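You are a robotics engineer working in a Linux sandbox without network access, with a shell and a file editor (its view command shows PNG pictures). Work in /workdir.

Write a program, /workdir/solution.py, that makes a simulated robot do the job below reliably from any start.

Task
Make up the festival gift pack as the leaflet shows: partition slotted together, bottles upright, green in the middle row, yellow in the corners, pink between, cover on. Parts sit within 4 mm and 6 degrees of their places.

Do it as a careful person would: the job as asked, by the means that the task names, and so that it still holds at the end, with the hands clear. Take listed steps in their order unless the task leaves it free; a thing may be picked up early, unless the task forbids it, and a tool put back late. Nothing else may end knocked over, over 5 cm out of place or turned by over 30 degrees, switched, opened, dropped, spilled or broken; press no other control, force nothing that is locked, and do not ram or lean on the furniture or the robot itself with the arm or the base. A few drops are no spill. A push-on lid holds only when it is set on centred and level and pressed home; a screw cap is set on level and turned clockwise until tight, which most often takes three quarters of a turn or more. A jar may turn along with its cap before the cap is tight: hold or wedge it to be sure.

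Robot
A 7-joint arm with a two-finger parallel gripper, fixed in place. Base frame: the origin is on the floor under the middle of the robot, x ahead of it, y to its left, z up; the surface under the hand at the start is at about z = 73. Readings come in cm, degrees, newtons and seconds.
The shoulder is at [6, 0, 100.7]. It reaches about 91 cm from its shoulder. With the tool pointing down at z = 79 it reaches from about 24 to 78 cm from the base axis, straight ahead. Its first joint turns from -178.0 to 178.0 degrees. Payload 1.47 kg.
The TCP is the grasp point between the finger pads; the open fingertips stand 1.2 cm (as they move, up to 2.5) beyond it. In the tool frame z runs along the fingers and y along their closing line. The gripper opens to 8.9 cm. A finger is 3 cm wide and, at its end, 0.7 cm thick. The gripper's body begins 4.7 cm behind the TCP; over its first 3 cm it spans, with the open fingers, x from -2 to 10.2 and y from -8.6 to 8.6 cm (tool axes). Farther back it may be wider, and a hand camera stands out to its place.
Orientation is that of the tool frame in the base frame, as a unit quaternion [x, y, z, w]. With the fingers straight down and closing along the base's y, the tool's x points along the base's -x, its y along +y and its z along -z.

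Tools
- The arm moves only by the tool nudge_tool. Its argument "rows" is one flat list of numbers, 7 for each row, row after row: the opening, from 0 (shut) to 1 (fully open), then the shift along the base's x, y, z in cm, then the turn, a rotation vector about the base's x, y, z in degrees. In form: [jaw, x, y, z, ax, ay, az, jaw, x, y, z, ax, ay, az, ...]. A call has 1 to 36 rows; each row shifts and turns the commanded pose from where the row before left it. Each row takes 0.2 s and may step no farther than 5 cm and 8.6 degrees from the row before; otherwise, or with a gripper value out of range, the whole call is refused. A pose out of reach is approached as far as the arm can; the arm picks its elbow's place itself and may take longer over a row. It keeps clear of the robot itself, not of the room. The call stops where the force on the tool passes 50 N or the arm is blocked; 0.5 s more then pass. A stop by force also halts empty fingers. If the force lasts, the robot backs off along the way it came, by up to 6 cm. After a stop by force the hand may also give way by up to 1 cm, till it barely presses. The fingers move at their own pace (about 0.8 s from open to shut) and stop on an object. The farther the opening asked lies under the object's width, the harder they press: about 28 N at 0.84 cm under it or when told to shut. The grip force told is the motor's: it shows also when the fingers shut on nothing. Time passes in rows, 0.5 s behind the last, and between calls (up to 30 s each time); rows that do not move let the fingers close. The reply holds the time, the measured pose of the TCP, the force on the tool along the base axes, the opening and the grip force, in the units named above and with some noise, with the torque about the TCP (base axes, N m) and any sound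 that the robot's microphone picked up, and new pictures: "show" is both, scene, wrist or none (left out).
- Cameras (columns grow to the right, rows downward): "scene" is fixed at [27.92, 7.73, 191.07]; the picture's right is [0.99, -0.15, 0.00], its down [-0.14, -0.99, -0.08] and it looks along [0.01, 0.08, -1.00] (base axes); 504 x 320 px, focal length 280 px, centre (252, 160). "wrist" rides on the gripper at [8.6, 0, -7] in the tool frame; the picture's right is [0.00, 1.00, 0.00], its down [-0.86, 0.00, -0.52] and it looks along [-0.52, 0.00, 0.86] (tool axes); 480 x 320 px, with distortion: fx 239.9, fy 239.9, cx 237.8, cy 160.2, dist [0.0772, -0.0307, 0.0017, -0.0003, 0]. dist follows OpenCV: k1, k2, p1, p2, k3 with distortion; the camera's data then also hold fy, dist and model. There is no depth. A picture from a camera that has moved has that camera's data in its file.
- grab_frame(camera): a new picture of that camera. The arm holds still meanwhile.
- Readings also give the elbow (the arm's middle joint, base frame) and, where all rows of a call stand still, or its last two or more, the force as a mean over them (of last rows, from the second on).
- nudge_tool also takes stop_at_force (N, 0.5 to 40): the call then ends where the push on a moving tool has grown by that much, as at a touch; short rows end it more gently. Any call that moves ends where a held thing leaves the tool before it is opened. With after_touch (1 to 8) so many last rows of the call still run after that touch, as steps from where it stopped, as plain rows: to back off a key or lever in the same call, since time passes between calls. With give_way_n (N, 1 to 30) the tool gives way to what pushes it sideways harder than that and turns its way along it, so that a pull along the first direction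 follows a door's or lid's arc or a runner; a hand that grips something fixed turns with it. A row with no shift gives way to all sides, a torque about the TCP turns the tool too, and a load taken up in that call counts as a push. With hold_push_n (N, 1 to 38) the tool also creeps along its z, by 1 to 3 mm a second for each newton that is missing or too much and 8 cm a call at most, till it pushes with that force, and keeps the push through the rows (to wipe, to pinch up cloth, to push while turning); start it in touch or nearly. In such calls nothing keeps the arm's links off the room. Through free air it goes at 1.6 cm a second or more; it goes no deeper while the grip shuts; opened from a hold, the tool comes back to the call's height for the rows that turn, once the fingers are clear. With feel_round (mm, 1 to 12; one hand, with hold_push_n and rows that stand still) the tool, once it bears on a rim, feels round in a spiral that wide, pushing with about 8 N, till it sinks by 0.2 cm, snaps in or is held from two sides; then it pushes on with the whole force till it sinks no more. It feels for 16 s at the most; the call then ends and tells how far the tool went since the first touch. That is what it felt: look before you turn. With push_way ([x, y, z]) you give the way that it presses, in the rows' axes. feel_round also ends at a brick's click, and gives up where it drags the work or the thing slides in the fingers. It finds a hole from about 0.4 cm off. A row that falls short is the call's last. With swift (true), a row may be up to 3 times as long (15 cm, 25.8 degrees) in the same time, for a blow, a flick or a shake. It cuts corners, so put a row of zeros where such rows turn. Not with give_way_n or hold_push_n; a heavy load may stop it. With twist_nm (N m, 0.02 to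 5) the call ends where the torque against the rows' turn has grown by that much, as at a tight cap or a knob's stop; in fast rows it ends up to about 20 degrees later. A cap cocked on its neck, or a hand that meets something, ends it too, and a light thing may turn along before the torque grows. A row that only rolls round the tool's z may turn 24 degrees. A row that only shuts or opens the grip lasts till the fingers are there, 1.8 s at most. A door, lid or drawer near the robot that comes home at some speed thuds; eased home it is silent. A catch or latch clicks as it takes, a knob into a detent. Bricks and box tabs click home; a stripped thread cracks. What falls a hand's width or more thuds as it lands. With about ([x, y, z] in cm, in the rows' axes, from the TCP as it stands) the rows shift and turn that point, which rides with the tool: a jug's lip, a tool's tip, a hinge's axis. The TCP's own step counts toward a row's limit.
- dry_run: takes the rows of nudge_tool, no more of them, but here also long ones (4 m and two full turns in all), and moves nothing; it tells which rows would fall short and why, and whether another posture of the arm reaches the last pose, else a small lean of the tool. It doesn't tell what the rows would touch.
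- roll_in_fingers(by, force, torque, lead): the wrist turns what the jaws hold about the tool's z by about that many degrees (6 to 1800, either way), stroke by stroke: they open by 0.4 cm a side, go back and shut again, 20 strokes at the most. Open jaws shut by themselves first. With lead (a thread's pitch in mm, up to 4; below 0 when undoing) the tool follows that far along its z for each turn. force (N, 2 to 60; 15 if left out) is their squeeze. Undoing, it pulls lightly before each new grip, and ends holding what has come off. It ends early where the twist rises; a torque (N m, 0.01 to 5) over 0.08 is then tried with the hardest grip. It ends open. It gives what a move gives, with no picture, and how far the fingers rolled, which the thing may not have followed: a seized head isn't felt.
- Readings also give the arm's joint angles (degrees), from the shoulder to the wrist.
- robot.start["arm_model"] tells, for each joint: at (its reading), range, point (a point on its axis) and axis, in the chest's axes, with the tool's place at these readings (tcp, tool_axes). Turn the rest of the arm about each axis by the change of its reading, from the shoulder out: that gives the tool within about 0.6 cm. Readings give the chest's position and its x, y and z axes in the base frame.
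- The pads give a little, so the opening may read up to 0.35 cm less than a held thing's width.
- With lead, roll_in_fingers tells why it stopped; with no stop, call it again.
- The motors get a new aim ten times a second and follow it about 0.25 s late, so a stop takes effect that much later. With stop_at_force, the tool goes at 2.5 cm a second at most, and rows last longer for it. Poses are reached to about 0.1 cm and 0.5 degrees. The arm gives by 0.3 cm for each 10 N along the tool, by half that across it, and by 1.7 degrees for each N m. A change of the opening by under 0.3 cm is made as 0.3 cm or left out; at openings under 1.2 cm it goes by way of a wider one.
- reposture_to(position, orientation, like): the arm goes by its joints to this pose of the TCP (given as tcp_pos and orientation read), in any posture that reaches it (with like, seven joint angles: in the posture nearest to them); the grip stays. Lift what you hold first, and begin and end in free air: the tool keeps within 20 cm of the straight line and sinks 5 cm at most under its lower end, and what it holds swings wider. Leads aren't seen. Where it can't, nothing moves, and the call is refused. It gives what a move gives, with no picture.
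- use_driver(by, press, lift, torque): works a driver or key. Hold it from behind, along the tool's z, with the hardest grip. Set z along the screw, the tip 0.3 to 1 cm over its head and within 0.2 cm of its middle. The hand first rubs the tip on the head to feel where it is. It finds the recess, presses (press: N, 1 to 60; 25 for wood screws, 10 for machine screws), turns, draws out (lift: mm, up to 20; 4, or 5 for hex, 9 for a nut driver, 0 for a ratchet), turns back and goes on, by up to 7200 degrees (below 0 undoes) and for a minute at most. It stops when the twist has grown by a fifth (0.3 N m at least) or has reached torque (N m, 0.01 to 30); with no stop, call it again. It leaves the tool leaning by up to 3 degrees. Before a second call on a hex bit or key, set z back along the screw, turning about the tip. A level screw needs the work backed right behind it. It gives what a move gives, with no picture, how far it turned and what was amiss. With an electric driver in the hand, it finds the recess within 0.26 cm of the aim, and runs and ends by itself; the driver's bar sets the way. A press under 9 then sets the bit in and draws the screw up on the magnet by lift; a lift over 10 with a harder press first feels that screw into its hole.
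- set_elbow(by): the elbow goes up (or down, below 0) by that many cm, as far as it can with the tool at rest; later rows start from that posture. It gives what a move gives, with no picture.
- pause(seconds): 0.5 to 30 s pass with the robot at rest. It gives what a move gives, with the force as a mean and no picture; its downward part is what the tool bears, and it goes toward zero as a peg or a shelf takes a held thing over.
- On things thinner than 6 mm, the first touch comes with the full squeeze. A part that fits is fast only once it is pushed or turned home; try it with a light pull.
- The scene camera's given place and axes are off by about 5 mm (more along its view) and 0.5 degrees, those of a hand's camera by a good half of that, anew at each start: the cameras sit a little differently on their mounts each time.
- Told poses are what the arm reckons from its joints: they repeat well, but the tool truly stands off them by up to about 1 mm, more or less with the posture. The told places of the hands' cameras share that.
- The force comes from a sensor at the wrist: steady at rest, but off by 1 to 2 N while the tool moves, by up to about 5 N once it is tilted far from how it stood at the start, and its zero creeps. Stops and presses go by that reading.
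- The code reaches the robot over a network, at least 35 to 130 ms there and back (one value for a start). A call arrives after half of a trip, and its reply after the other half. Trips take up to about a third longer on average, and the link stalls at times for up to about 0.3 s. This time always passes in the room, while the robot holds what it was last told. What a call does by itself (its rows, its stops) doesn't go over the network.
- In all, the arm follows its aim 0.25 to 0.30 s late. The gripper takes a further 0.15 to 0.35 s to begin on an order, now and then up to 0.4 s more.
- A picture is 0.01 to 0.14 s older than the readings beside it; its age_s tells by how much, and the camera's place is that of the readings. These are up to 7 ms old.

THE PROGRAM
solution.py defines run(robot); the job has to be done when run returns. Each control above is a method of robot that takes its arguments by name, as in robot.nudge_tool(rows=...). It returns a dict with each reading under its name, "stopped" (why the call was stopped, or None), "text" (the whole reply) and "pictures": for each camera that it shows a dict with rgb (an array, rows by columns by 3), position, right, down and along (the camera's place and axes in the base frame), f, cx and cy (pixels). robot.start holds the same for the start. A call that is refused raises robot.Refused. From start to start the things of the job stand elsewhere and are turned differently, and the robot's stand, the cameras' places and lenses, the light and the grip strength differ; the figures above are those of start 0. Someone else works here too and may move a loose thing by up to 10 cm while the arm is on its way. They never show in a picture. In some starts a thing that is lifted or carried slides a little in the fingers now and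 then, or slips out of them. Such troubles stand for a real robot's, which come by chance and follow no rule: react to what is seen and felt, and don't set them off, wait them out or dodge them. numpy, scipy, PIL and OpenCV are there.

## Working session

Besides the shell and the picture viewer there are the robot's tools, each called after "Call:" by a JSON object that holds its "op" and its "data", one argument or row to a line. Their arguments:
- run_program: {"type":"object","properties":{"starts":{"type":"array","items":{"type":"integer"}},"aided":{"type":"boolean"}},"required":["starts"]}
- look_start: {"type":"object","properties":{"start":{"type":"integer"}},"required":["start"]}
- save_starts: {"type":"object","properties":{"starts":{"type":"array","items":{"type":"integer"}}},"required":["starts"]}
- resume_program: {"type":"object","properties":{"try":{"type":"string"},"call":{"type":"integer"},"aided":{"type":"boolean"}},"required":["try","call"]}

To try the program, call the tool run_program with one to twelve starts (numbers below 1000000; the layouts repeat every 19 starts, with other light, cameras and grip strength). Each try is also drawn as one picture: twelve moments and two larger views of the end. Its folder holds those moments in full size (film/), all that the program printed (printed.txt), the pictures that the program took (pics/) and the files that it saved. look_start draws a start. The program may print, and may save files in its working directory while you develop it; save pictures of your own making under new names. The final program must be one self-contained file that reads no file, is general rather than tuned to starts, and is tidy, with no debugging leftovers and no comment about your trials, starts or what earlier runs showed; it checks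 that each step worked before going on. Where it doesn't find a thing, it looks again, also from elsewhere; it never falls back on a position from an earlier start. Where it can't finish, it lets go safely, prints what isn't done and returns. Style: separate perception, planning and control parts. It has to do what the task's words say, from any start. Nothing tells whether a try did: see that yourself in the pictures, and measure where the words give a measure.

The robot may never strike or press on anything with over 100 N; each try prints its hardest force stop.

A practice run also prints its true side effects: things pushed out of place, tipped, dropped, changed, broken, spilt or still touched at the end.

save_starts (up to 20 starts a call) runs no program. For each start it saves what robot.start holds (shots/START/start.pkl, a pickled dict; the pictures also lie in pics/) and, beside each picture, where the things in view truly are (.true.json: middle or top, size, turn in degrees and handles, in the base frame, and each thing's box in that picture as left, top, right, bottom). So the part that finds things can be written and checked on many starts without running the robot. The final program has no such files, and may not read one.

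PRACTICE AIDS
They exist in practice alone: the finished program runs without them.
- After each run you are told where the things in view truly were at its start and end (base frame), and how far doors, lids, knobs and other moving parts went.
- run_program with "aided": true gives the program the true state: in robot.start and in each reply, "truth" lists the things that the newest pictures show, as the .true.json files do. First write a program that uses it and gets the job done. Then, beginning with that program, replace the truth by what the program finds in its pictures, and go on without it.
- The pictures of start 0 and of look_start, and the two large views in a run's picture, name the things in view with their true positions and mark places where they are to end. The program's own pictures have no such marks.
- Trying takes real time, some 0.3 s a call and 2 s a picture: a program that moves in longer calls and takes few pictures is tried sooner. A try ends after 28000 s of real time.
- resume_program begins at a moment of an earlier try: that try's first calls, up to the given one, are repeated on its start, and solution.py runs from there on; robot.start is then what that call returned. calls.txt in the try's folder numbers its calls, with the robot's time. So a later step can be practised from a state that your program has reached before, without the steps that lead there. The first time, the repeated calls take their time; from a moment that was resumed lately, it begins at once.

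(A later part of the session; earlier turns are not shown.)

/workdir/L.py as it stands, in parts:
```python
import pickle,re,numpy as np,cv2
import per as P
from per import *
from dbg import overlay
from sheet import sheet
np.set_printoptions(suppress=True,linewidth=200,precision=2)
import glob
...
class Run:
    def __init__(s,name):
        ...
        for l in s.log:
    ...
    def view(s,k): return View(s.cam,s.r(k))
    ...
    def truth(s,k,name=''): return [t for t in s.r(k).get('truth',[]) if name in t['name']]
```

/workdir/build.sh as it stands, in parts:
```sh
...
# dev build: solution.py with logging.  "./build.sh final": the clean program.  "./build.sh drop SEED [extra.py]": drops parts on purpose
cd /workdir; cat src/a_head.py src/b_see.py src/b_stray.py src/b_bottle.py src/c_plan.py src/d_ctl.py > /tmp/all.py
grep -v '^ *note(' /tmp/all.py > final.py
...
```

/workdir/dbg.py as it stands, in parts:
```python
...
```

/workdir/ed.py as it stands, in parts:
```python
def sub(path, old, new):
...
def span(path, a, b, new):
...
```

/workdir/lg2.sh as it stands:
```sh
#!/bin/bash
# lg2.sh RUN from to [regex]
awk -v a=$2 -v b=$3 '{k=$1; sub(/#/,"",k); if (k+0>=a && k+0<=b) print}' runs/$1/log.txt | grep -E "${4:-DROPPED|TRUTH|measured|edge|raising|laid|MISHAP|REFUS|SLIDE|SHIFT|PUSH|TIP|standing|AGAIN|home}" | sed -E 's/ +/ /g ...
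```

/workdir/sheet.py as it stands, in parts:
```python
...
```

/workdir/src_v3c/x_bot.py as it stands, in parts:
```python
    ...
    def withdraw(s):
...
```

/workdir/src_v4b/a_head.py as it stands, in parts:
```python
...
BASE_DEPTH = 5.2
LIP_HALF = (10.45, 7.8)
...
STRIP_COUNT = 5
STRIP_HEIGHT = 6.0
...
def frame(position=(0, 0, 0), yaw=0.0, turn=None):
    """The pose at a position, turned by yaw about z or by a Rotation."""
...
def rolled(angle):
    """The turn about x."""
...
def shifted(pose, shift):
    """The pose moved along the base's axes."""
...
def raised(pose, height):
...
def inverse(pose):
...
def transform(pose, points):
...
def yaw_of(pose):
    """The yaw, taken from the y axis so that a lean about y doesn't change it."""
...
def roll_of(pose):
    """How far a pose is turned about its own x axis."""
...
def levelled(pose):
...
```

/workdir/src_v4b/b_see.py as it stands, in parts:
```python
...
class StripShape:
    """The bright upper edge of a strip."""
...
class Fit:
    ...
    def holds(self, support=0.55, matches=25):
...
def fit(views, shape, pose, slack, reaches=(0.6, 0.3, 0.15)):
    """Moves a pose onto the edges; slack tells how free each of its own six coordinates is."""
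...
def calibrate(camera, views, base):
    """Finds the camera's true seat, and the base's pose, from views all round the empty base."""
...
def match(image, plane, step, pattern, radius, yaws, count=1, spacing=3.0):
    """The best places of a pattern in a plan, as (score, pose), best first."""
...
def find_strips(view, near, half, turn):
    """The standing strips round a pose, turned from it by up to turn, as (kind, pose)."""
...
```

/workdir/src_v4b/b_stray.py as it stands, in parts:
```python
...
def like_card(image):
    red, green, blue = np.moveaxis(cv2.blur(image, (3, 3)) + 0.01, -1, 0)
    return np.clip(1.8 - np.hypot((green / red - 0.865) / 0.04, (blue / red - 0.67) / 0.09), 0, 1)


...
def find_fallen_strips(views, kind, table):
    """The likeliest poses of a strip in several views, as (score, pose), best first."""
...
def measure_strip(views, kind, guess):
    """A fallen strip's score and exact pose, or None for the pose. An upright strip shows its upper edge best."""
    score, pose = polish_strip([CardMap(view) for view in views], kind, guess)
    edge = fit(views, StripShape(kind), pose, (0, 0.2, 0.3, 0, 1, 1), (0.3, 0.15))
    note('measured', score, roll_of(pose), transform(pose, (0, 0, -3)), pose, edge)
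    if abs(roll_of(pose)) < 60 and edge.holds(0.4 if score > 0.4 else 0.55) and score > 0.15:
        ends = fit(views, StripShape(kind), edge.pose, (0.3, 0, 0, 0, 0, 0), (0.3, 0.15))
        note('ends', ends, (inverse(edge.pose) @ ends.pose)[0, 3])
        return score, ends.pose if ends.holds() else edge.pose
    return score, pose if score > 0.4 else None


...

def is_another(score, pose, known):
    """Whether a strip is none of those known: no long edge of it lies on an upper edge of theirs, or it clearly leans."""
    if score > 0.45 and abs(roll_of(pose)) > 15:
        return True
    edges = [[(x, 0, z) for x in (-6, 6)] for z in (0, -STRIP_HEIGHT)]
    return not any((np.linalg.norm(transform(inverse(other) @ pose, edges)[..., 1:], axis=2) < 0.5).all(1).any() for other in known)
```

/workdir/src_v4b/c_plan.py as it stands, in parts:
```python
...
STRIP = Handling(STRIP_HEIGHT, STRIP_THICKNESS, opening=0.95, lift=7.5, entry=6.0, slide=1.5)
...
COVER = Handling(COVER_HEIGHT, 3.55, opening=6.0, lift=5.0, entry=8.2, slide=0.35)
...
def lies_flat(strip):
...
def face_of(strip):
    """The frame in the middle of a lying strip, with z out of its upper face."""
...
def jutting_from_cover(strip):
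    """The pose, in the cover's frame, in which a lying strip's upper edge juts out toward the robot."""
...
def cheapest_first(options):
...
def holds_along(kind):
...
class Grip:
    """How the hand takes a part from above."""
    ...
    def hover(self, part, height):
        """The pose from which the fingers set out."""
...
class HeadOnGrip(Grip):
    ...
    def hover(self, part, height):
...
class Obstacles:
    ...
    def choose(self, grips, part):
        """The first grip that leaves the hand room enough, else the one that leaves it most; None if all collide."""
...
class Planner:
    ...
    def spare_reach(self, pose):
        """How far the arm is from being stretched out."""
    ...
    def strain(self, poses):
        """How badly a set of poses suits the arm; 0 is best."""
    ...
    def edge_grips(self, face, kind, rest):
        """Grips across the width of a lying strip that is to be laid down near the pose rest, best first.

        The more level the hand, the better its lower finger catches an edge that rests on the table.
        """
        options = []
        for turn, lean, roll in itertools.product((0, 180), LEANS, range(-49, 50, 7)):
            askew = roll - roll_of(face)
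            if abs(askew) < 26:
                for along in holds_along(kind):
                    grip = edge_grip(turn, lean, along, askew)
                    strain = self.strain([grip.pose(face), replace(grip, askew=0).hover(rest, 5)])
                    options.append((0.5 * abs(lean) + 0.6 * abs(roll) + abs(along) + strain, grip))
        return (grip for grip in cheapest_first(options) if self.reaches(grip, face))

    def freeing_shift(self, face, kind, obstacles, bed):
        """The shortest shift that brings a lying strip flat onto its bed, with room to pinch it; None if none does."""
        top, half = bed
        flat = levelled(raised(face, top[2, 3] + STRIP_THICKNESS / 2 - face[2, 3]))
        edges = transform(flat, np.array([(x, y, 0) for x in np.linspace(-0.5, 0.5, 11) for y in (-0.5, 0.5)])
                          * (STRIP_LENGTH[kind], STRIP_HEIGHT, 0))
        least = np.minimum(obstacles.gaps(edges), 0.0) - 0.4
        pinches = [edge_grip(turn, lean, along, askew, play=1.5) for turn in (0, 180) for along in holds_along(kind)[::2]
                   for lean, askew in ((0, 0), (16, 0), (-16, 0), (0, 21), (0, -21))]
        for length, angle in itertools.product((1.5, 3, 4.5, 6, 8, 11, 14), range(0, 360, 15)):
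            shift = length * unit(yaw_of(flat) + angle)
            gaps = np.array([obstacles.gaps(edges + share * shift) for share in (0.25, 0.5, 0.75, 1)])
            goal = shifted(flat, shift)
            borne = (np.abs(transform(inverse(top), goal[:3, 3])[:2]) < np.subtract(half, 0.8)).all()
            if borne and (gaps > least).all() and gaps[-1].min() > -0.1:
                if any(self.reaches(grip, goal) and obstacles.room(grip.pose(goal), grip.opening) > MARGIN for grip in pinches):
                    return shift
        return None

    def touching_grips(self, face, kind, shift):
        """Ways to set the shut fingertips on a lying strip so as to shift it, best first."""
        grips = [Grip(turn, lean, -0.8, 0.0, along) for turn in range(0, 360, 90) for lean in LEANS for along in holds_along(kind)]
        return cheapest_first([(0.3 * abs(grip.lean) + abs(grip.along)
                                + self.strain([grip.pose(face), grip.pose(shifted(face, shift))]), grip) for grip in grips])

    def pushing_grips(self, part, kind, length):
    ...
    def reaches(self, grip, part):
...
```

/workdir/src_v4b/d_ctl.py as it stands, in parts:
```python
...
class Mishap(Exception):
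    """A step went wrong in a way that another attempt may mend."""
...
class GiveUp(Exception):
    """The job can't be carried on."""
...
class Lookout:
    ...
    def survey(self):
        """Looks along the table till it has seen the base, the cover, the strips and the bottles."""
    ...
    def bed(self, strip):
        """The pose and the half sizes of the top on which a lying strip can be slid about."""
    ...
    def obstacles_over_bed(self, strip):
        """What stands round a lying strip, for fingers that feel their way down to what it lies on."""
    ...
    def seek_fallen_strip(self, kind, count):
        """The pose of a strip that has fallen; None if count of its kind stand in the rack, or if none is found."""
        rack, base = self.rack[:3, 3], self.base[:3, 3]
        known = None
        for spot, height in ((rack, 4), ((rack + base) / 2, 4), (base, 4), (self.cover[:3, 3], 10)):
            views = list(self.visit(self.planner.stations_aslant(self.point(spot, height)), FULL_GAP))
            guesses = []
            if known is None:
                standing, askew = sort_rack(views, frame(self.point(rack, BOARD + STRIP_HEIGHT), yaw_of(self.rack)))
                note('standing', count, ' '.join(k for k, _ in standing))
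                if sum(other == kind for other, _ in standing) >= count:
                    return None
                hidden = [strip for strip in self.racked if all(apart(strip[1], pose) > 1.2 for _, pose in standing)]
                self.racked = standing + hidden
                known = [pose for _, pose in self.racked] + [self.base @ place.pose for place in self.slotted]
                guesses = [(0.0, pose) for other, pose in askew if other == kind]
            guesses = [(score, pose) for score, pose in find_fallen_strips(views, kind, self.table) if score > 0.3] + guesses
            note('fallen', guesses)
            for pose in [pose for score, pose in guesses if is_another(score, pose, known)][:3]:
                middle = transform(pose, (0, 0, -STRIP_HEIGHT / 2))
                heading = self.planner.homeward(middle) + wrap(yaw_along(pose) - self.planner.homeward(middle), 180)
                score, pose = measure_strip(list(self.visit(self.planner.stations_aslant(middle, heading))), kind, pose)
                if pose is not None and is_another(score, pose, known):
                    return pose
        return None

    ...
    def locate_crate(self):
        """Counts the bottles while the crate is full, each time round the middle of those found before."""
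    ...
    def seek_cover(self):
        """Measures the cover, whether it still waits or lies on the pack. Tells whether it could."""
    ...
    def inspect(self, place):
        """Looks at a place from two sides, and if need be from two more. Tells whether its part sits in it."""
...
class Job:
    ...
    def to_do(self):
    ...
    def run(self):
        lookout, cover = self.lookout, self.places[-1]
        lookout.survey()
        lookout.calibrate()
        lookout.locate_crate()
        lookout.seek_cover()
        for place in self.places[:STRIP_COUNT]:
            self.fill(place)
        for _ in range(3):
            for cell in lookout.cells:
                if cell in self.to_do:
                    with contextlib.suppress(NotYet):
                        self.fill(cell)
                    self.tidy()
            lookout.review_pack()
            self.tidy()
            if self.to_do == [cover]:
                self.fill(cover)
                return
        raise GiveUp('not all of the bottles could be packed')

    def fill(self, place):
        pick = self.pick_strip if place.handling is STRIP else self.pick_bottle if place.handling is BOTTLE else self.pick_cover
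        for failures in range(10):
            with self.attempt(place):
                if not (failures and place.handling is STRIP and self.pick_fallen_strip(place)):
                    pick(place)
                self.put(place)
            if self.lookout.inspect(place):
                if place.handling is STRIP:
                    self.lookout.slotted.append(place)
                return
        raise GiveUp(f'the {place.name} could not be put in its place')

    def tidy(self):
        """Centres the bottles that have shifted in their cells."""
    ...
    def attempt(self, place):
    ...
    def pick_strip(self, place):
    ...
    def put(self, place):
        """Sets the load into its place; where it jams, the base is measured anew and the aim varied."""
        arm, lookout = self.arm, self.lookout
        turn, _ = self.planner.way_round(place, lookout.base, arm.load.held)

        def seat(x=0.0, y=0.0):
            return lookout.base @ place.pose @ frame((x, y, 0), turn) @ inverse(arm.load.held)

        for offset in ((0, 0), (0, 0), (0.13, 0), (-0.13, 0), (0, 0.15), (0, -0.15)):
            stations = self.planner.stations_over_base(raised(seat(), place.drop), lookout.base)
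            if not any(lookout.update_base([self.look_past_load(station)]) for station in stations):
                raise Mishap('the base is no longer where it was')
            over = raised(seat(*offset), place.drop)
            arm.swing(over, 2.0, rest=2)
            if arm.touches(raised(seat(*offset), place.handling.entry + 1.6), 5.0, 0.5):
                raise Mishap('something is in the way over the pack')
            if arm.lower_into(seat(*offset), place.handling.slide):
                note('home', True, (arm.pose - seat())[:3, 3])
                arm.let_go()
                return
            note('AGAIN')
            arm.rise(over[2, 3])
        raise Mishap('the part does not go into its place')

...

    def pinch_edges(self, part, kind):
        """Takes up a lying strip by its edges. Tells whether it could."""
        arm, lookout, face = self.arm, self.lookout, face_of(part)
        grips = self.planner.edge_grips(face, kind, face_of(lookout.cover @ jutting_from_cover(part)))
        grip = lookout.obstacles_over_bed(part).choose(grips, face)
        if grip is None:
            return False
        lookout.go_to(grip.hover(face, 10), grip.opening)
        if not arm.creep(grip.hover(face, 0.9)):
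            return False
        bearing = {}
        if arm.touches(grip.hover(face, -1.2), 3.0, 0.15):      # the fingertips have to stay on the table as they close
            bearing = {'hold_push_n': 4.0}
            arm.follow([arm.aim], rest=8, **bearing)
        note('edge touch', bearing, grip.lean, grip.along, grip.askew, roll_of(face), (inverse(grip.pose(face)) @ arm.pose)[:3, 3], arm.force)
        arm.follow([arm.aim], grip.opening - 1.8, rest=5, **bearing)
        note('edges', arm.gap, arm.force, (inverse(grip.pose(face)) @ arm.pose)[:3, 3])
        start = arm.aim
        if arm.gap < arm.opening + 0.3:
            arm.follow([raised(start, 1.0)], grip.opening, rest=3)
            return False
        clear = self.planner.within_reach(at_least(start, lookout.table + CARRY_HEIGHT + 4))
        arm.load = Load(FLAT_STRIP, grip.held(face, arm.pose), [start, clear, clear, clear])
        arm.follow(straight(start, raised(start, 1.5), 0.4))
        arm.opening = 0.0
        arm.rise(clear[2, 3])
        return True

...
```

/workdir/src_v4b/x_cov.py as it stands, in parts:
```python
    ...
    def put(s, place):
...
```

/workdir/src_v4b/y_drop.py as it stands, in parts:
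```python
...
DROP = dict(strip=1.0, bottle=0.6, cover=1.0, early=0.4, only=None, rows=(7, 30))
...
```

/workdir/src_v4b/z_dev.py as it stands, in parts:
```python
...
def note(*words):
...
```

```bash
cd /workdir && cat > e_tmp.py <<'E'
from ed import *
S='src/b_stray.py'
sub(S,'''        note('ends', ends, (inverse(edge.pose) @ ends.pose)[0, 3])
        return score, ends.pose if ends.holds() else edge.pose
''','''        note('ends', ends, (inverse(edge.pose) @ ends.pose)[0, 3])
        pose = ends.pose if ends.holds() else edge.pose
        return score, pose if score > 0.3 else pose @ rolled(-roll_of(pose))    # a dim face doesn't tell the roll
''')
sub(S,'''def is_another(score''','''def find_strips_in_base(view, base):
    """The strips that stand in the base, however they are turned, as (kind, pose)."""
    return [(kind, pose) for kind, pose in find_strips(view, raised(base, STRIP_HEIGHT - BASE_DEPTH), LIP_HALF, 90)
            if (np.abs(transform(inverse(base), pose[:3, 3])[:2]) < np.subtract(LIP_HALF, 0.6)).all()]


def is_another(score''')
sub(D,'''                guesses = [(0.0, pose) for other, pose in askew if other == kind]
            guesses = [(score, pose) for score, pose in find_fallen_strips(views, kind, self.table) if score > 0.3] + guesses
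''','''            else:
                askew = find_strips_in_base(views[0], self.base) if spot is base else []
            guesses = [(score, pose) for score, pose in find_fallen_strips(views, kind, self.table) if score > 0.3]
            guesses += [(0.0, pose) for other, pose in askew if other == kind]
''')
sub(D,'''            guesses = []
            if known is None:''','''            if known is None:''')
# reach of the pinch
sub(C,'''        return (grip for grip in cheapest_first(options) if self.reaches(grip, face))

    def freeing_shift(self, face, kind, obstacles, bed):''','''        return (grip for grip in cheapest_first(options) if self.reaches(grip, face) and self.lays(grip, rest))

    def lays(self, grip, rest):
        """Whether a strip that is held by its edges can be laid down near the pose rest."""
        return any(self.spare_reach(replace(grip, askew=0).hover(rest @ frame((x, 0, 0)), 2)) > 0.5 for x in (0, 8, -8))

    def freeing_shift(self, face, kind, obstacles, bed, rest):''')
sub(C,'''                   for lean, askew in ((0, 0), (16, 0), (-16, 0), (0, 21), (0, -21))]
''','''                   for lean, askew in ((0, 0), (16, 0), (-16, 0), (0, 21), (0, -21))]
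        pinches = [grip for grip in pinches if self.lays(grip, rest)]
''')
sub(C,'''    def touching_grips(self, face, kind, shift):
        """Ways to set the shut fingertips on a lying strip so as to shift it, best first."""
        grips = [Grip(turn, lean, -0.8, 0.0, along) for turn in range(0, 360, 90) for lean in LEANS for along in holds_along(kind)]
        return cheapest_first([(0.3 * abs(grip.lean) + abs(grip.along)
                                + self.strain([grip.pose(face), grip.pose(shifted(face, shift))]), grip) for grip in grips])
''','''    def touching_grips(self, face, kind, shift, slope):
        """Ways to set the shut fingertips on a lying strip, near its lower edge if it slopes, to shift it; best first."""
        aside = -math.copysign(1.6, slope) if abs(slope) > 4 else 0.0
        grips = [Grip(turn, lean, -0.8, 0.0, along, aside)
                 for turn in range(0, 360, 90) for lean in LEANS for along in holds_along(kind)]
        return cheapest_first([(0.3 * abs(grip.lean) + abs(grip.along)
                                + self.strain([grip.pose(face), grip.pose(shifted(face, shift))]), grip) for grip in grips])
''')
sub(D,'''        grips = self.planner.edge_grips(face, kind, face_of(lookout.cover @ jutting_from_cover(part)))
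        grip = lookout.obstacles_over_bed(part).choose(grips, face)
''','''        grip = lookout.obstacles_over_bed(part).choose(self.planner.edge_grips(face, kind, self.rest_for(part)), face)
''')
sub(D,'''    def pinch_edges(self, part, kind):''','''    def rest_for(self, part):
        """Where the face of a lying strip is laid for the fingers to get round it."""
        return face_of(self.lookout.cover @ jutting_from_cover(part))

    def pinch_edges(self, part, kind):''')
span(D,'''        arm, lookout = self.arm, self.lookout
        face, obstacles = levelled(face_of(part))''','''        note('SLIDE\'''','''        arm, lookout, planner = self.arm, self.lookout, self.planner
        face, obstacles = levelled(face_of(part)), lookout.obstacles_over_bed(part)
        if not lies_flat(part):
            return False
        shift = planner.freeing_shift(face, place.kind, obstacles, lookout.bed(part), self.rest_for(part))
        if shift is None:
            return False
        grip = obstacles.choose(planner.touching_grips(face, place.kind, shift, roll_of(face_of(part))), face)
''')
# jams
sub(D,'''class NotYet(Exception):''','''class Jam(Mishap):
    """A part does not go into its place."""


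class NotYet(Exception):''')
sub(D,"raise Mishap('the part does not go into its place')","raise Jam('the part does not go into its place')")
sub(D,'''            self.withdraw()

    # ---- picking''','''            self.withdraw()
            if isinstance(mishap, Jam) and place.handling is STRIP:
                self.lookout.review_partition()

    # ---- picking''')
sub(D,'''    def review_pack(self):''','''    def review_partition(self):
        """Strikes the strips that no longer sit in their places off the list."""
        self.slotted = [place for place in self.slotted if self.inspect(place)]

    def review_pack(self):''')
span(D,'''    def run(self):
        lookout, cover''','''    def tidy(self):''','''    def run(self):
        self.lookout.survey()
        self.lookout.calibrate()
        self.lookout.locate_crate()
        self.lookout.seek_cover()
        self.slot_partition()
        self.pack_bottles()
        self.fill(self.places[-1], self.pick_cover)

    def slot_partition(self):
        """Puts the strips in, also any that has come out again. After a failure it first looks for a fallen one."""
        failures = 0
        for _ in range(8 * STRIP_COUNT):
            place = self.to_do[0]
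            if place.handling is not STRIP:
                return
            if failures == ATTEMPTS:
                break
            with self.attempt(place):
                if not (failures and self.pick_fallen_strip(place)):
                    self.pick_strip(place)
                self.put(place)
            failures = 0 if self.lookout.inspect(place) else failures + 1
            if not failures:
                self.lookout.slotted.append(place)
        raise GiveUp('the partition could not be slotted together')

    def pack_bottles(self):
        """Fills the cells, and goes over them again till all of the bottles are seen in their places."""
        for _ in range(3):
            for cell in self.lookout.cells:
                if cell in self.to_do:
                    with contextlib.suppress(NotYet):
                        self.fill(cell, self.pick_bottle)
                    self.tidy()
            self.lookout.review_pack()
            self.tidy()
            if self.to_do[0].handling is COVER:
                return
        raise GiveUp('not all of the bottles could be packed')

    def fill(self, place, pick):
        for _ in range(ATTEMPTS):
            with self.attempt(place):
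                pick(place)
                self.put(place)
            if self.lookout.inspect(place):
                return
        raise GiveUp(f'the {place.name} could not be put in its place')

''')
sub(D,'''class Job:
''','''ATTEMPTS = 10                   # at one place


class Job:
''')
E
python e_tmp.py && cat > src/x_exp.py <<'E'
    def run(s):
        DROP.update(strip=1.0, early=0.6)
        L = s.lookout
        L.survey(); L.calibrate(); L.seek_cover()
        s.slot_partition()
    def pick_fallen_strip(s, place):
        note('TRUTH', [(t['name'][:5], t['centre'], t['yaw'], t['tilt']) for t in s.arm.reply['truth'] if t['tilt'] > 4.5 and 'eaflet' not in t['name']])
        return super().pick_fallen_strip(place)
E
cat src/x_bot.py src/x_cov.py | head -30;  cat /tmp/bash_jobs.1000/ef978e9602b4/stdout
```

```text
    def run(s):
        rnd = s.arm.robot.rnd
        DROP.update(only=rnd.sample(range(2, 14), 3), rows=(7, 26))
        super().run()
    def lift_bottle(s, part, grip, goal):
        mid = transform(part, (0, 0, -6.2))
        note('TRUTH', [(np.subtract(mid, t['centre']), t['yaw'], t['tilt']) for t in s.arm.reply['truth'] if 'bottle' in t['name'] and np.linalg.norm(np.subtract(mid, t['centre'])) < 3])
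        super().lift_bottle(part, grip, goal)
    def run(s):
        DROP.update(only=[])
        s.dropped = set()
        super().run()
    def pick_bottle(s, place):
        raise GiveUp('strips only')
    def put(s, place):
        k = s.places.index(place); rnd = s.arm.robot.rnd; arm = s.arm
        if k in (0, 2, 3) and k not in s.dropped:
            s.dropped.add(k)
            spot = s.lookout.cover @ frame((rnd.uniform(-8, 8), COVER_HALF[1] - rnd.uniform(0.5, 3.5), STRIP_HEIGHT + rnd.uniform(1, 4)), rnd.uniform(-20, 20)) @ rolled(rnd.uniform(4, 12))
            pose = min((spot @ frame(yaw=y) @ inverse(arm.load.held) for y in (0, 180)), key=lambda p: s.planner.strain([p]))
            arm.swing(s.planner.within_reach(raised(pose, 3)), 2.0); arm.glide(s.planner.within_reach(pose), rest=2)
            arm.load = None
            arm.follow([arm.aim], 3.0, rest=5)
            note('DROPPED', spot)
            raise Mishap('dropped on purpose')
        super().put(place)
155
```

```bash
cat /tmp/bash_jobs.1000/ef978e9602b4/stdout | sed 's/_start/s/' | paste - - | cut -c1-120
```

```text
155	0.3 good [135 136] bad [84 91]
0.4 good [115 115] bad [24 25]	mean [0.54 0.31 0.56 0.32]
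024s0 43 44 [0.32 0.26 0.32 0.28]	025s0 44 50 [0.32 0.28 0.34 0.28]
025s1 43 8 [0.26 0.18 0.23 0.2 ]	025s11 45 5 [0.2  0.19 0.17 0.19]
025s14 43 28 [0.17 0.2  0.38 0.24]	025s8 90 8 [0.23 0.15 0.   0.16]
026s0 44 35 [0.31 0.25 0.31 0.25]	026s6 44 8 [0.22 0.19 0.24 0.19]
027s11 45 15 [0.22 0.28 0.25 0.28]	027s6 198 90 [0.33 0.22 0.33 0.24]
028s1 43 8 [0.26 0.22 0.26 0.22]	028s11 168 6 [0.21 0.18 0.14 0.18]
028s12 91 95 [0.3  0.19 0.31 0.21]	028s6 44 8 [0.23 0.19 0.23 0.19]
030s11 45 25 [0.28 0.18 0.25 0.19]	030s11 204 8 [0.29 0.24 0.29 0.21]
030s6 44 7 [0.31 0.16 0.31 0.18]	030s7 144 101 [0.35 0.4  0.37 0.39]
032s11 45 24 [0.25 0.18 0.25 0.18]	032s12 91 95 [0.32 0.22 0.33 0.21]
032s12 432 97 [0.34 0.2  0.34 0.21]	032s6 141 95 [0 0 0 0]
039s3 43 8 [0.23 0.17 0.22 0.18]	041s52 121 8 [0.21 0.24 0.   0.27]
044s3 55 15 [0.33 0.23 0.32 0.22]	044s5 106 9 [0.24 0.29 0.26 0.29]
045s0 61 90 [0.33 0.36 0.44 0.35]	045s1 86 13 [0.31 0.19 0.3  0.18]
045s3 50 6 [0.4  0.19 0.36 0.17]	046s1 44 15 [0.3  0.22 0.29 0.21]
046s1 101 8 [0.19 0.2  0.2  0.19]	046s11 44 8 [0.22 0.23 0.21 0.23]
046s6 59 10 [0.26 0.25 0.19 0.25]	
```

```bash
cd /workdir && sed -i 's#(green / red - 0.865) / 0.04, (blue / red - 0.67) / 0.09#(green / red - 0.875) / 0.05, (blue / red - 0.675) / 0.09#' src/b_stray.py && ./build.sh drop 21 src/x_exp.py && python t87.py | sed -n '7,11p'
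```

```text
0.62837327 [-5.19 68.11 73.54] -68.73313640273977 -81.16342083841963
0.62122357 [-5.17 68.09 73.63] -68.90051749930713 -80.09516534325428
0.6206766 [-5.18 68.15 73.61] 111.24287491548057 80.54438029294172
0.39409938 [-5.21 68.12 73.49] -68.68413797354438 99.36782138761714
85 -68 0.39342391 [-5.21 68.11 73.5 ] -68.73029661448932 99.69807033013487
```

Call:
{"op": "run_program", "data": {
  "starts": [1,6,12,14,16],
  "aided": true
}}

```text
start 1: the program ran to its end; ended at 1156 s after 465 calls; force stops 0; side effects: none; picture: runs/047_start1/film.png
truly, at the start (base frame, cm): gift pack base middle [30.6, 48.5, 76.0], turned -130.0 degrees; gift pack cover middle [13.9, 79.0, 79.5], turned -44.0 degrees; long partition strip middle [4.9, 69.5, 76.8], turned -44.0 degrees; long partition strip middle [6.5, 71.2, 76.8], turned -44.0 degrees; short partition strip middle [0.1, 64.5, 76.8], turned -44.0 degrees; short partition strip middle [1.7, 66.2, 76.8], turned -44.0 degrees; short partition strip middle [3.3, 67.9, 76.8], turned -44.0 degrees; mango sherbet bottle middle [45.9, 14.9, 80.0], turned 66.0 degrees; rose sherbet bottle middle [52.5, 8.5, 80.0], turned -124.0 degrees; rose sherbet bottle middle [56.8, 13.4, 80.0], turned 39.0 degrees; mango sherbet bottle middle [51.8, 19.7, 80.0], turned 48.0 degrees; khus sherbet bottle middle [40.9, 21.2, 80.0], turned 12.0 degrees; khus sherbet bottle middle [46.8, 25.9, 80.0], turned 57.0 degrees; khus sherbet bottle middle [52.8, 30.6, 80.0], turned 39.0 degrees; khus sherbet bottle middle [58.7, 35.4, 80.0], turned 21.0 degrees; mango sherbet bottle middle [57.8, 24.4, 80.0], turned 30.0 degrees
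truly, at the end (base frame, cm): gift pack base middle [30.6, 48.5, 76.0], turned -130.0 degrees; gift pack cover middle [13.2, 77.8, 79.5], turned -44.0 degrees; long partition strip middle [28.5, 50.1, 76.8], turned -130.0 degrees; long partition strip middle [32.6, 46.7, 76.8], turned -130.0 degrees; short partition strip middle [-3.4, 60.7, 73.6], turned -44.0 degrees; short partition strip middle [0.8, 65.2, 76.8], turned -44.0 degrees; short partition strip middle [2.3, 66.7, 76.8], turned -44.0 degrees; mango sherbet bottle middle [45.9, 14.9, 80.0], turned 66.0 degrees; rose sherbet bottle middle [52.5, 8.5, 80.0], turned -124.0 degrees; rose sherbet bottle middle [56.8, 13.4, 80.0], turned 39.0 degrees; mango sherbet bottle middle [51.8, 19.7, 80.0], turned 48.0 degrees; khus sherbet bottle middle [46.8, 25.9, 80.0], turned 57.0 degrees; khus sherbet bottle middle [52.8, 30.6, 80.0], turned 39.0 degrees; khus sherbet bottle middle [58.7, 35.4, 80.0], turned 21.0 degrees; mango sherbet bottle middle [57.8, 24.4, 80.0], turned 30.0 degrees; rose sherbet bottle middle [62.8, 18.1, 80.0], turned 21.0 degrees
long strip: the part slipped out of the fingers
long strip: the part slipped out of the fingers
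short strip: the part slipped out of the fingers
short strip: the fingers could not take the fallen strip as it lay
short strip: the fingers could not take the fallen strip as it lay
short strip: the fingers could not take the fallen strip as it lay
short strip: the fingers could not take the fallen strip as it lay
short strip: the fingers could not take the fallen strip as it lay
short strip: the fingers could not take the fallen strip as it lay
short strip: the fingers could not take the fallen strip as it lay
short strip: the fingers could not take the fallen strip as it lay
short strip: the fingers could not take the fallen strip as it lay
Stopped: the partition could not be slotted together.
Not put in place: short strip, short strip, short strip, green bottle, green bottle, green bottle, green bottle, pink bottle, pink bottle, pink bottle, pink bottle, yellow bottle, yellow bottle, yellow bottle, yellow bottle, cover

start 6: the program ran to its end; ended at 1775 s after 638 calls; force stops 0; side effects: none; picture: runs/047_start6/film.png
truly, at the start (base frame, cm): gift pack base middle [33.3, 37.3, 76.0], turned 41.0 degrees; gift pack cover middle [15.6, 65.8, 79.5], turned -45.0 degrees; long partition strip middle [6.3, 56.6, 76.8], turned -45.0 degrees; long partition strip middle [7.9, 58.2, 76.8], turned -45.0 degrees; short partition strip middle [1.4, 51.7, 76.8], turned -45.0 degrees; short partition strip middle [3.0, 53.3, 76.8], turned -45.0 degrees; short partition strip middle [4.7, 55.0, 76.8], turned -45.0 degrees; mango sherbet bottle middle [47.6, 6.8, 80.0], turned 74.0 degrees; rose sherbet bottle middle [53.9, -0.4, 80.0], turned 155.0 degrees; rose sherbet bottle middle [58.6, 7.0, 80.0], turned 47.0 degrees; mango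 sherbet bottle middle [52.7, 12.4, 80.0], turned 56.0 degrees; khus sherbet bottle middle [41.7, 12.2, 80.0], turned 20.0 degrees; khus sherbet bottle middle [46.8, 17.8, 80.0], turned 65.0 degrees; khus sherbet bottle middle [51.9, 23.4, 80.0], turned 47.0 degrees; khus sherbet bottle middle [57.1, 29.0, 80.0], turned 29.0 degrees; mango sherbet bottle middle [57.8, 18.0, 80.0], turned 38.0 degrees
truly, at the end (base frame, cm): gift pack base middle [33.4, 37.3, 76.0], turned 41.0 degrees; gift pack cover middle [15.6, 65.9, 79.5], turned -45.0 degrees; long partition strip middle [35.1, 35.3, 76.8], turned -139.0 degrees; long partition strip middle [31.6, 39.3, 76.8], turned -139.0 degrees; short partition strip middle [33.4, 37.3, 76.8], turned -49.0 degrees; short partition strip middle [37.3, 40.8, 76.8], turned -49.0 degrees; short partition strip middle [29.3, 33.8, 76.8], turned -49.0 degrees; mango sherbet bottle middle [47.6, 6.8, 80.0], turned 74.0 degrees; rose sherbet bottle middle [53.9, -0.4, 80.0], turned 155.0 degrees; rose sherbet bottle middle [58.6, 7.0, 80.0], turned 47.0 degrees; mango sherbet bottle middle [52.7, 12.4, 80.0], turned 56.0 degrees; khus sherbet bottle middle [41.7, 12.2, 80.0], turned 20.0 degrees; khus sherbet bottle middle [46.8, 17.8, 80.0], turned 65.0 degrees; khus sherbet bottle middle [51.9, 23.4, 80.0], turned 47.0 degrees; khus sherbet bottle middle [57.1, 29.0, 80.0], turned 29.0 degrees; mango sherbet bottle middle [57.8, 18.0, 80.0], turned 38.0 degrees
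long strip: the part slipped out of the fingers
long strip: no long strip stands free in the rack
long strip: no long strip stands free in the rack
long strip: no long strip stands free in the rack
long strip: no long strip stands free in the rack
long strip: no long strip stands free in the rack
long strip: no long strip stands free in the rack
long strip: the part slipped out of the fingers
short strip: the part slipped out of the fingers
short strip: the part slipped out of the fingers
short strip: the part slipped out of the fingers
short strip: the part slipped out of the fingers
The gift pack is made up.

start 12: the program ran to its end; ended at 1185 s after 491 calls; force stops 0; side effects: none; picture: runs/047_start12/film.png
truly, at the start (base frame, cm): gift pack base middle [35.6, 47.2, 76.0], turned -163.0 degrees; gift pack cover middle [21.2, 74.5, 79.5], turned -50.0 degrees; long partition strip middle [11.2, 66.1, 76.8], turned -50.0 degrees; long partition strip middle [13.0, 67.5, 76.8], turned -50.0 degrees; short partition strip middle [5.9, 61.6, 76.8], turned -50.0 degrees; short partition strip middle [7.7, 63.1, 76.8], turned -50.0 degrees; short partition strip middle [9.4, 64.6, 76.8], turned -50.0 degrees; mango sherbet bottle middle [45.9, 17.7, 80.0], turned 81.0 degrees; rose sherbet bottle middle [52.4, 10.6, 80.0], turned -129.0 degrees; rose sherbet bottle middle [58.4, 17.2, 80.0], turned 38.0 degrees; mango sherbet bottle middle [53.5, 23.5, 80.0], turned 47.0 degrees; khus sherbet bottle middle [42.6, 25.1, 80.0], turned 11.0 degrees; khus sherbet bottle middle [48.6, 29.8, 80.0], turned 56.0 degrees; khus sherbet bottle middle [54.6, 34.5, 80.0], turned 38.0 degrees; khus sherbet bottle middle [60.6, 39.1, 80.0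], turned 20.0 degrees; mango sherbet bottle middle [59.5, 28.2, 80.0], turned 29.0 degrees
truly, at the end (base frame, cm): gift pack base middle [35.6, 47.1, 76.0], turned -163.0 degrees; gift pack cover middle [21.8, 76.4, 79.5], turned -44.0 degrees; long partition strip middle [14.5, 70.3, 76.8], turned -43.0 degrees; long partition strip middle [34.9, 49.6, 76.8], turned -163.0 degrees; short partition strip middle [6.9, 61.9, 76.8], turned -46.0 degrees; short partition strip middle [8.5, 63.5, 76.8], turned -46.0 degrees; short partition strip middle [10.1, 65.1, 76.8], turned -46.0 degrees; mango sherbet bottle middle [45.9, 17.7, 80.0], turned 81.0 degrees; rose sherbet bottle middle [52.4, 10.6, 80.0], turned -129.0 degrees; rose sherbet bottle middle [58.4, 17.2, 80.0], turned 38.0 degrees; mango sherbet bottle middle [53.5, 23.5, 80.0], turned 47.0 degrees; khus sherbet bottle middle [42.6, 25.1, 80.0], turned 11.0 degrees; khus sherbet bottle middle [48.6, 29.8, 80.0], turned 56.0 degrees; khus sherbet bottle middle [54.6, 34.5, 80.0], turned 38.0 degrees; khus sherbet bottle middle [60.6, 39.1, 80.0], turned 20.0 degrees; mango sherbet bottle middle [59.5, 28.2, 80.0], turned 29.0 degrees
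long strip: the part slipped out of the fingers
long strip: the part does not go into its place
long strip: no long strip stands free in the rack
long strip: no long strip stands free in the rack
long strip: no long strip stands free in the rack
long strip: no long strip stands free in the rack
long strip: no long strip stands free in the rack
long strip: no long strip stands free in the rack
long strip: no long strip stands free in the rack
long strip: no long strip stands free in the rack
long strip: no long strip stands free in the rack
long strip: no long strip stands free in the rack
Stopped: the partition could not be slotted together.
Not put in place: long strip, short strip, short strip, short strip, green bottle, green bottle, green bottle, green bottle, pink bottle, pink bottle, pink bottle, pink bottle, yellow bottle, yellow bottle, yellow bottle, yellow bottle, cover

start 14: the program ran to its end; ended at 1276 s after 501 calls; force stops 0; side effects: none; picture: runs/047_start14/film.png
truly, at the start (base frame, cm): gift pack base middle [39.4, 47.6, 76.0], turned 153.0 degrees; gift pack cover middle [16.1, 77.6, 79.5], turned -48.0 degrees; long partition strip middle [6.4, 68.8, 76.8], turned -48.0 degrees; long partition strip middle [8.1, 70.3, 76.8], turned -48.0 degrees; short partition strip middle [1.3, 64.1, 76.8], turned -48.0 degrees; short partition strip middle [3.0, 65.7, 76.8], turned -48.0 degrees; short partition strip middle [4.7, 67.2, 76.8], turned -48.0 degrees; mango sherbet bottle middle [49.8, 14.3, 80.0], turned 70.0 degrees; rose sherbet bottle middle [56.0, 9.8, 80.0], turned -131.0 degrees; rose sherbet bottle middle [60.9, 13.7, 80.0], turned 43.0 degrees; mango sherbet bottle middle [55.4, 19.5, 80.0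], turned 52.0 degrees; khus sherbet bottle middle [44.3, 20.1, 80.0], turned 16.0 degrees; khus sherbet bottle middle [49.9, 25.3, 80.0], turned 61.0 degrees; khus sherbet bottle middle [55.4, 30.5, 80.0], turned 43.0 degrees; khus sherbet bottle middle [60.9, 35.8, 80.0], turned 25.0 degrees; mango sherbet bottle middle [60.9, 24.7, 80.0], turned 34.0 degrees
truly, at the end (base frame, cm): gift pack base middle [39.4, 47.6, 76.0], turned 153.0 degrees; gift pack cover middle [12.8, 84.3, 79.5], turned -51.0 degrees; long partition strip middle [40.6, 50.0, 76.8], turned 153.0 degrees; long partition strip middle [38.2, 45.3, 76.8], turned 153.0 degrees; short partition strip middle [-3.0, 65.5, 73.6], turned -52.0 degrees; short partition strip middle [1.7, 69.3, 76.8], turned -52.0 degrees; short partition strip middle [3.6, 70.7, 76.8], turned -52.0 degrees; mango sherbet bottle middle [49.8, 14.3, 80.0], turned 70.0 degrees; rose sherbet bottle middle [56.0, 9.8, 80.0], turned -131.0 degrees; rose sherbet bottle middle [60.9, 13.7, 80.0], turned 43.0 degrees; mango sherbet bottle middle [55.4, 19.5, 80.0], turned 52.0 degrees; khus sherbet bottle middle [44.3, 20.1, 80.0], turned 16.0 degrees; khus sherbet bottle middle [49.9, 25.3, 80.0], turned 61.0 degrees; khus sherbet bottle middle [55.4, 30.5, 80.0], turned 43.0 degrees; khus sherbet bottle middle [60.9, 35.8, 80.0], turned 25.0 degrees; mango sherbet bottle middle [60.9, 24.7, 80.0], turned 34.0 degrees
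long strip: the part slipped out of the fingers
long strip: the fingers could not take the fallen strip as it lay
long strip: the part slipped out of the fingers
long strip: the fingers could not take the fallen strip as it lay
short strip: the part slipped out of the fingers
short strip: the fingers could not take the fallen strip as it lay
short strip: the fingers could not take the fallen strip as it lay
short strip: the fingers could not take the fallen strip as it lay
short strip: the fingers could not take the fallen strip as it lay
short strip: the fingers could not take the fallen strip as it lay
short strip: the fingers could not take the fallen strip as it lay
short strip: the fingers could not take the fallen strip as it lay
short strip: the fingers could not take the fallen strip as it lay
short strip: the fingers could not take the fallen strip as it lay
Stopped: the partition could not be slotted together.
Not put in place: short strip, short strip, short strip, green bottle, green bottle, green bottle, green bottle, pink bottle, pink bottle, pink bottle, pink bottle, yellow bottle, yellow bottle, yellow bottle, yellow bottle, cover

start 16: the program ran to its end; ended at 1158 s after 442 calls; force stops 0; side effects: none; picture: runs/047_start16/film.png
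truly, at the start (base frame, cm): gift pack base middle [41.6, 45.8, 76.0], turned -127.0 degrees; gift pack cover middle [25.9, 74.5, 79.5], turned -48.0 degrees; long partition strip middle [16.1, 65.8, 76.8], turned -48.0 degrees; long partition strip middle [17.8, 67.3, 76.8], turned -48.0 degrees; short partition strip middle [10.9, 61.2, 76.8], turned -48.0 degrees; short partition strip middle [12.7, 62.7, 76.8], turned -48.0 degrees; short partition strip middle [14.4, 64.2, 76.8], turned -48.0 degrees; mango sherbet bottle middle [53.6, 21.4, 80.0], turned 58.0 degrees; rose sherbet bottle middle [57.6, 13.1, 80.0], turned -70.0 degrees; rose sherbet bottle middle [64.3, 18.5, 80.0], turned 31.0 degrees; mango sherbet bottle middle [60.1, 25.3, 80.0], turned 40.0 degrees; khus sherbet bottle middle [49.5, 28.2, 80.0], turned 4.0 degrees; khus sherbet bottle middle [55.9, 32.2, 80.0], turned 49.0 degrees; khus sherbet bottle middle [62.4, 36.1, 80.0], turned 31.0 degrees; khus sherbet bottle middle [68.9, 40.1, 80.0], turned 13.0 degrees; mango sherbet bottle middle [66.6, 29.3, 80.0], turned 22.0 degrees
truly, at the end (base frame, cm): gift pack base middle [43.4, 44.2, 76.0], turned -132.0 degrees; gift pack cover middle [22.8, 78.0, 79.5], turned -48.0 degrees; long partition strip middle [41.4, 46.0, 76.8], turned -132.0 degrees; long partition strip middle [35.6, 56.8, 73.1], turned -129.0 degrees; short partition strip middle [10.9, 61.2, 76.8], turned -48.0 degrees; short partition strip middle [12.7, 62.7, 76.8], turned -48.0 degrees; short partition strip middle [14.4, 64.2, 76.8], turned -48.0 degrees; mango sherbet bottle middle [53.6, 21.4, 80.0], turned 58.0 degrees; rose sherbet bottle middle [57.6, 13.1, 80.0], turned -70.0 degrees; rose sherbet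 bottle middle [64.3, 18.5, 80.0], turned 31.0 degrees; mango sherbet bottle middle [60.1, 25.3, 80.0], turned 40.0 degrees; khus sherbet bottle middle [49.5, 28.2, 80.0], turned 4.0 degrees; khus sherbet bottle middle [55.9, 32.2, 80.0], turned 49.0 degrees; khus sherbet bottle middle [62.4, 36.1, 80.0], turned 31.0 degrees; khus sherbet bottle middle [68.9, 40.1, 80.0], turned 13.0 degrees; mango sherbet bottle middle [66.6, 29.3, 80.0], turned 22.0 degrees
long strip: the part slipped out of the fingers
long strip: the part slipped out of the fingers
long strip: the fingers could not take the fallen strip as it lay
long strip: the fingers could not take the fallen strip as it lay
long strip: the fingers could not take the fallen strip as it lay
long strip: the fingers could not take the fallen strip as it lay
long strip: there is nothing to set the part on
long strip: there is nothing to set the part on
long strip: there is nothing to set the part on
long strip: there is nothing to set the part on
long strip: there is nothing to set the part on
Stopped: the partition could not be slotted together.
Not put in place: long strip, short strip, short strip, short strip, green bottle, green bottle, green bottle, green bottle, pink bottle, pink bottle, pink bottle, pink bottle, yellow bottle, yellow bottle, yellow bottle, yellow bottle, cover
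```

```bash
cd /workdir && echo S1; ./lg2.sh 047_start1 140 260 'TRUTH|edge|SLIDE|measured' 130 | head -11; echo S6; ./lg2.sh 047_start6 30 130 'TRUTH|fallen|measured|raising' 170 | head -12; echo S12; ./lg2.sh 047_start12 20 260 'DROPPED|TRUTH|raising|laid|MISHAP|AGAIN|home|inspect|down|gripped|standing|measured' 130 | head -42
```

```text
S1
#140 TRUTH ((short (-2.40 61.50 74.50) -43.00 117))
#155 measured 0.81 -118.67 [-2.51 61.58 74.36] <[-4.3 59.65 72.92] yaw -44.3 tilt 61.3> sup 0.25 n 94
#161 edge touch {'hold_push_n': 4.0} 8 -5.44 14.67 -28.67 [ 0.13 0.23 -0.6 ] [-0.07 -1.12 2.97]
#162 edges 5.04 [2.89 2.45 5.82] [ 0.19 0.62 -0.97]
#163 SLIDE [-3. -0.09 0. ] Grip(turn=180, lean=0, depth=-0.8, opening=0.0, along=(0.0), aside=1.6, askew=0.0, lead_in=())
#176 TRUTH ((short (-2.60 61.40 74.50) -43.00 116))
#191 measured 0.80 -118.33 [-2.69 61.42 74.36] <[-4.51 59.51 72.93] yaw -44.6 tilt 61.7> sup 0.23 n 94
#197 edge touch {'hold_push_n': 4.0} 8 -5.44 14.33 -28.33 [ 0.2 0.16 -0.59] [ 0.41 -1.46 3.39]
#198 edges 5.04 [3.09 1.7 6.04] [ 0.31 0.58 -1.01]
#199 SLIDE [ 0.84 -2.88 0. ] Grip(turn=180, lean=0, depth=-0.8, opening=0.0, along=(0.0), aside=1.6, askew=0.0, lead_in=())
#213 TRUTH ((short (-2.80 61.20 74.50) -44.00 116))
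S6
#36 TRUTH ((long (29.80 41.10 79.30) -128.00 15))
#45 fallen ()
#52 fallen ()
#59 fallen ()
#66 fallen ()
#101 TRUTH ((long (29.90 41.00 79.30) -128.00 15))
#110 fallen ()
#117 fallen ()
#124 fallen ((0.00 <[29.86 41.59 79.84] yaw 50.2 tilt 0.0>))
S12
#25 gripped 0.29 [0.05 0.02 0.78]
#28 DROPPED 4 (17.22 63.28 94.95)
#28 MISHAP the part slipped out of the fingers
#32 inspect long 0.09 [0. 0.02 0.24] 0.07
#36 inspect long 0.08 [-0. 0.01 0.26] 0.51
#36 TRUTH ((long (14.20 64.60 78.00) -50.00 29))
#44 standing 2 short short short
#51 measured 0.60 -30.51 [14.13 64.71 78.11] <[15.31 65.68 80.69] yaw -49.6 tilt 30.5> sup 0.77 n 389
#51 raising <[15.19 65.55 80.59] yaw -49.7 tilt 30.5> -30.51 lean 24 depth 1.70 askew 30.51 along 9.45 2.31
#56 gripped 0.32 [9.37 0.75 4.75]
#60 laid [ 0.01 0.04 -0.5 ] 0.03 (67.30 30.10 2.30 93.50 27.20 47.80 -78.20)
#63 gripped 0.29 [0.31 0.11 0.83]
#68 down [ 0.01 -0.02 5.15]
#75 AGAIN
#80 down [0.02 0.02 4.99]
#87 AGAIN
#92 down [0. 0.07 4.85]
#99 AGAIN
#104 down [0.01 0.02 4.48]
#111 AGAIN
#116 down [0.03 0. 4.38]
#123 AGAIN
#128 down [0.03 0.09 4.2 ]
#130 down [0.02 0.12 4.01]
#132 down [-0.05 0.01 3.88]
#134 down [0.02 0.1 3.69]
#136 down [0.03 0.11 3.56]
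#138 down [0.03 0.08 3.42]
#140 down [0.02 0.04 3.31]
#142 down [0.07 0.05 3.05]
#143 AGAIN
#144 MISHAP the part does not go into its place
#152 inspect long 0.11 [0. 0.07 0.24] 0.27
#156 inspect long 0.09 [0. 0.03 0.28] 0.51
#156 TRUTH ((long (14.90 70.00 77.90) -40.00 7))
#164 standing 2 short short short long
#194 gripped 0.29 [0.13 0.52 0.96]
#199 down [-0.09 -0.02 -0.05]
#200 home True [ 0. 0.02 -0.04]
#205 inspect long 0.99 [ 0. -0.06 -0.03] 0.00
#218 MISHAP no long strip stands free in the rack
#221 inspect long 0.11 [0. 0.07 0.2 ] 0.38
```

```bash
cd /workdir && cat > t94.py <<'E'
from L import *
import os
# for each first look past a held strip: where the strip truly is along the hand, and what a fit says
for n in sorted(os.listdir('runs')):
    if n<'046': continue
    R=Run(n)
    for i,l in enumerate(R.log):
        m=re.match(r'#(\d+) gripped (\S+) \[(.*)\]',l)
        if not m: continue
        k=int(m.group(1)); nx=[x for x in R.log[i+1:i+6] if x.startswith('#') and 'resync' not in x]
        if not nx or ' base ' not in nx[0]: continue
        j=int(nx[0].split()[0][1:]); v=R.view(j)
        T=[t for t in R.truth(j,'partition') if t['centre'][2]>86]
        if not T: continue
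        t=T[0]; kind=t['name'].split()[0]
        h=np.array(m.group(3).split(),float); h[1]=0
        p=frame(transform(v.tool,h),yaw_of(v.tool))
        d=transform(inverse(p),np.add(t['centre'],[0,0,3]))
        f=fit([v],StripShape(kind),p,(0.5,0.2,0,0,0,1),(0.6,0.3,0.15))
        re_=any(' laid ' in x and k-6<int(x.split()[0][1:])<k for x in R.log if x.startswith('#'))
        print(n[4:],j,kind,'R' if re_ else '-','true',d,t['tilt'],'fit',(inverse(p)@f.pose)[:2,3],round(f.support,2),f.matches,f.doubt[0].round(3))
E
python t94.py | cut -c1-130 | head -48
```

```text
start1 65 long R true [ 0.03  0.08 -0.03] 0 fit [-0.02 -0.11] 0.84 31 0.012
start1 122 long R true [ 0.04  0.06 -0.01] 0 fit [-0.08 -0.11] 0.86 31 0.018
start11 65 long R true [ 0.12  0.05 -0.12] 0 fit [0.01 0.02] 0.57 27 0.011
start11 125 long R true [ 0.32  0.01 -0.16] 1 fit [0.26 0.02] 0.57 27 0.012
start11 249 long R true [ 0.07 -0.04 -0.07] 0 fit [-0.03  0.02] 0.57 27 0.011
start11 320 short R true [ 0.12 -0.09 -0.11] 1 fit [-0.24  0.03] 1.0 25 0.008
start11 368 short - true [ 0.04  0.01 -0.13] 0 fit [-0.23  0.04] 1.0 25 0.008
start11 416 short - true [ 0.1  -0.03 -0.15] 0 fit [-0.21  0.04] 1.0 25 0.008
start12 65 long R true [-0.08 -0.02 -0.13] 0 fit [-0.42 -0.02] 0.57 29 0.011
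start12 172 long - true [-0.09  0.05 -0.04] 0 fit [-0.03 -0.03] 1.0 34 0.02
start12 251 short R true [-0.    0.05 -0.17] 0 fit [ 0. -0.] 0.25 26 0.429
start12 367 short R true [ 0.08  0.13 -0.12] 0 fit [ 0.   -0.01] 0.25 26 0.429
start12 494 short R true [ 0.07  0.1  -0.12] 0 fit [ 0.   -0.01] 0.25 26 0.429
start12 611 short R true [ 0.05  0.04 -0.08] 0 fit [ 0.   -0.01] 0.25 25 0.429
start12 736 short R true [ 0.05  0.15 -0.19] 0 fit [ 0.   -0.01] 0.25 25 0.429
start14 83 long - true [-0.08 -0.04 -0.17] 1 fit [-0.05 -0.05] 0.57 16 0.011
start14 168 long - true [-0.09  0.01 -0.17] 0 fit [-0.05 -0.01] 0.57 29 0.012
start14 327 short - true [ 0.06  0.08 -0.14] 0 fit [-0.18 -0.01] 1.0 25 0.007
start14 397 short R true [ 0.08  0.07 -0.2 ] 0 fit [ 0.16 -0.01] 0.5 26 0.018
start3 55 long - true [-0.03 -0.04 -0.12] 0 fit [-0.04  0.  ] 0.57 26 0.011
start3 151 long R true [-0.05 -0.12 -0.2 ] 0 fit [-0.03  0.  ] 0.57 24 0.012
start3 209 short R true [ 0.03 -0.02 -0.24] 0 fit [0.04 0.01] 1.0 29 0.011
start3 281 short R true [-0.18 -0.02 -0.67] 1 fit [-0.02  0.01] 0.93 29 0.011
start3 441 short R true [-0.09 -0.01 -0.23] 0 fit [-0.07  0.  ] 0.97 30 0.011
start4 54 long - true [-0.02 -0.   -0.09] 0 fit [-0.63 -0.03] 0.57 25 0.011
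start4 102 long - true [-0.03  0.05 -0.11] 0 fit [-0.1  -0.03] 0.57 25 0.015
start4 164 short R true [-0.01  0.05 -0.16] 0 fit [-0.27 -0.02] 1.0 27 0.007
start4 298 short R true [-0.11  0.01 -0.14] 0 fit [-0.38 -0.02] 1.0 27 0.007
start4 371 short - true [ 0.06  0.05 -0.13] 0 fit [-0.22 -0.02] 1.0 27 0.008
start6 76 long - true [-0.   -0.02 -0.13] 0 fit [-0.12 -0.05] 1.0 30 0.015
start1 65 long R true [0.27 0.17 0.13] 0 fit [ 0.05 -0.1 ] 0.84 31 0.009
start1 112 long - true [ 0.16  0.06 -0.13] 0 fit [ 0.4  -0.08] 0.57 32 0.012
start12 65 long R true [-0.4   0.05 -0.17] 0 fit [-0.06  0.01] 0.57 28 0.011
start12 196 long - true [-0.07  0.07 -0.14] 2 fit [ 0.2 -0. ] 0.57 27 0.011
start14 83 long - true [-0.09 -0.   -0.14] 0 fit [-0.05 -0.03] 0.57 21 0.011
start14 181 long R true [-0.08 -0.02 -0.23] 1 fit [-0.07 -0.  ] 0.57 30 0.012
start16 73 long R true [ 0.   -0.04 -0.18] 0 fit [-0.   -0.01] 0.94 34 0.017
start6 76 long - true [ 0.13  0.07 -0.04] 1 fit [-0.09 -0.07] 0.86 29 0.019
start6 436 long R true [ 0.01 -0.02 -0.05] 0 fit [-0.14 -0.06] 1.0 28 0.017
start6 494 short R true [ 0.16 -0.06 -0.64] 0 fit [-0.24 -0.05] 0.96 26 0.008
start6 569 short - true [ 0.12 -0.05 -0.03] 0 fit [-0.2  -0.06] 1.0 25 0.008
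start6 629 short R true [ 0.07 -0.05 -0.11] 0 fit [-0.25 -0.06] 1.0 25 0.008
```

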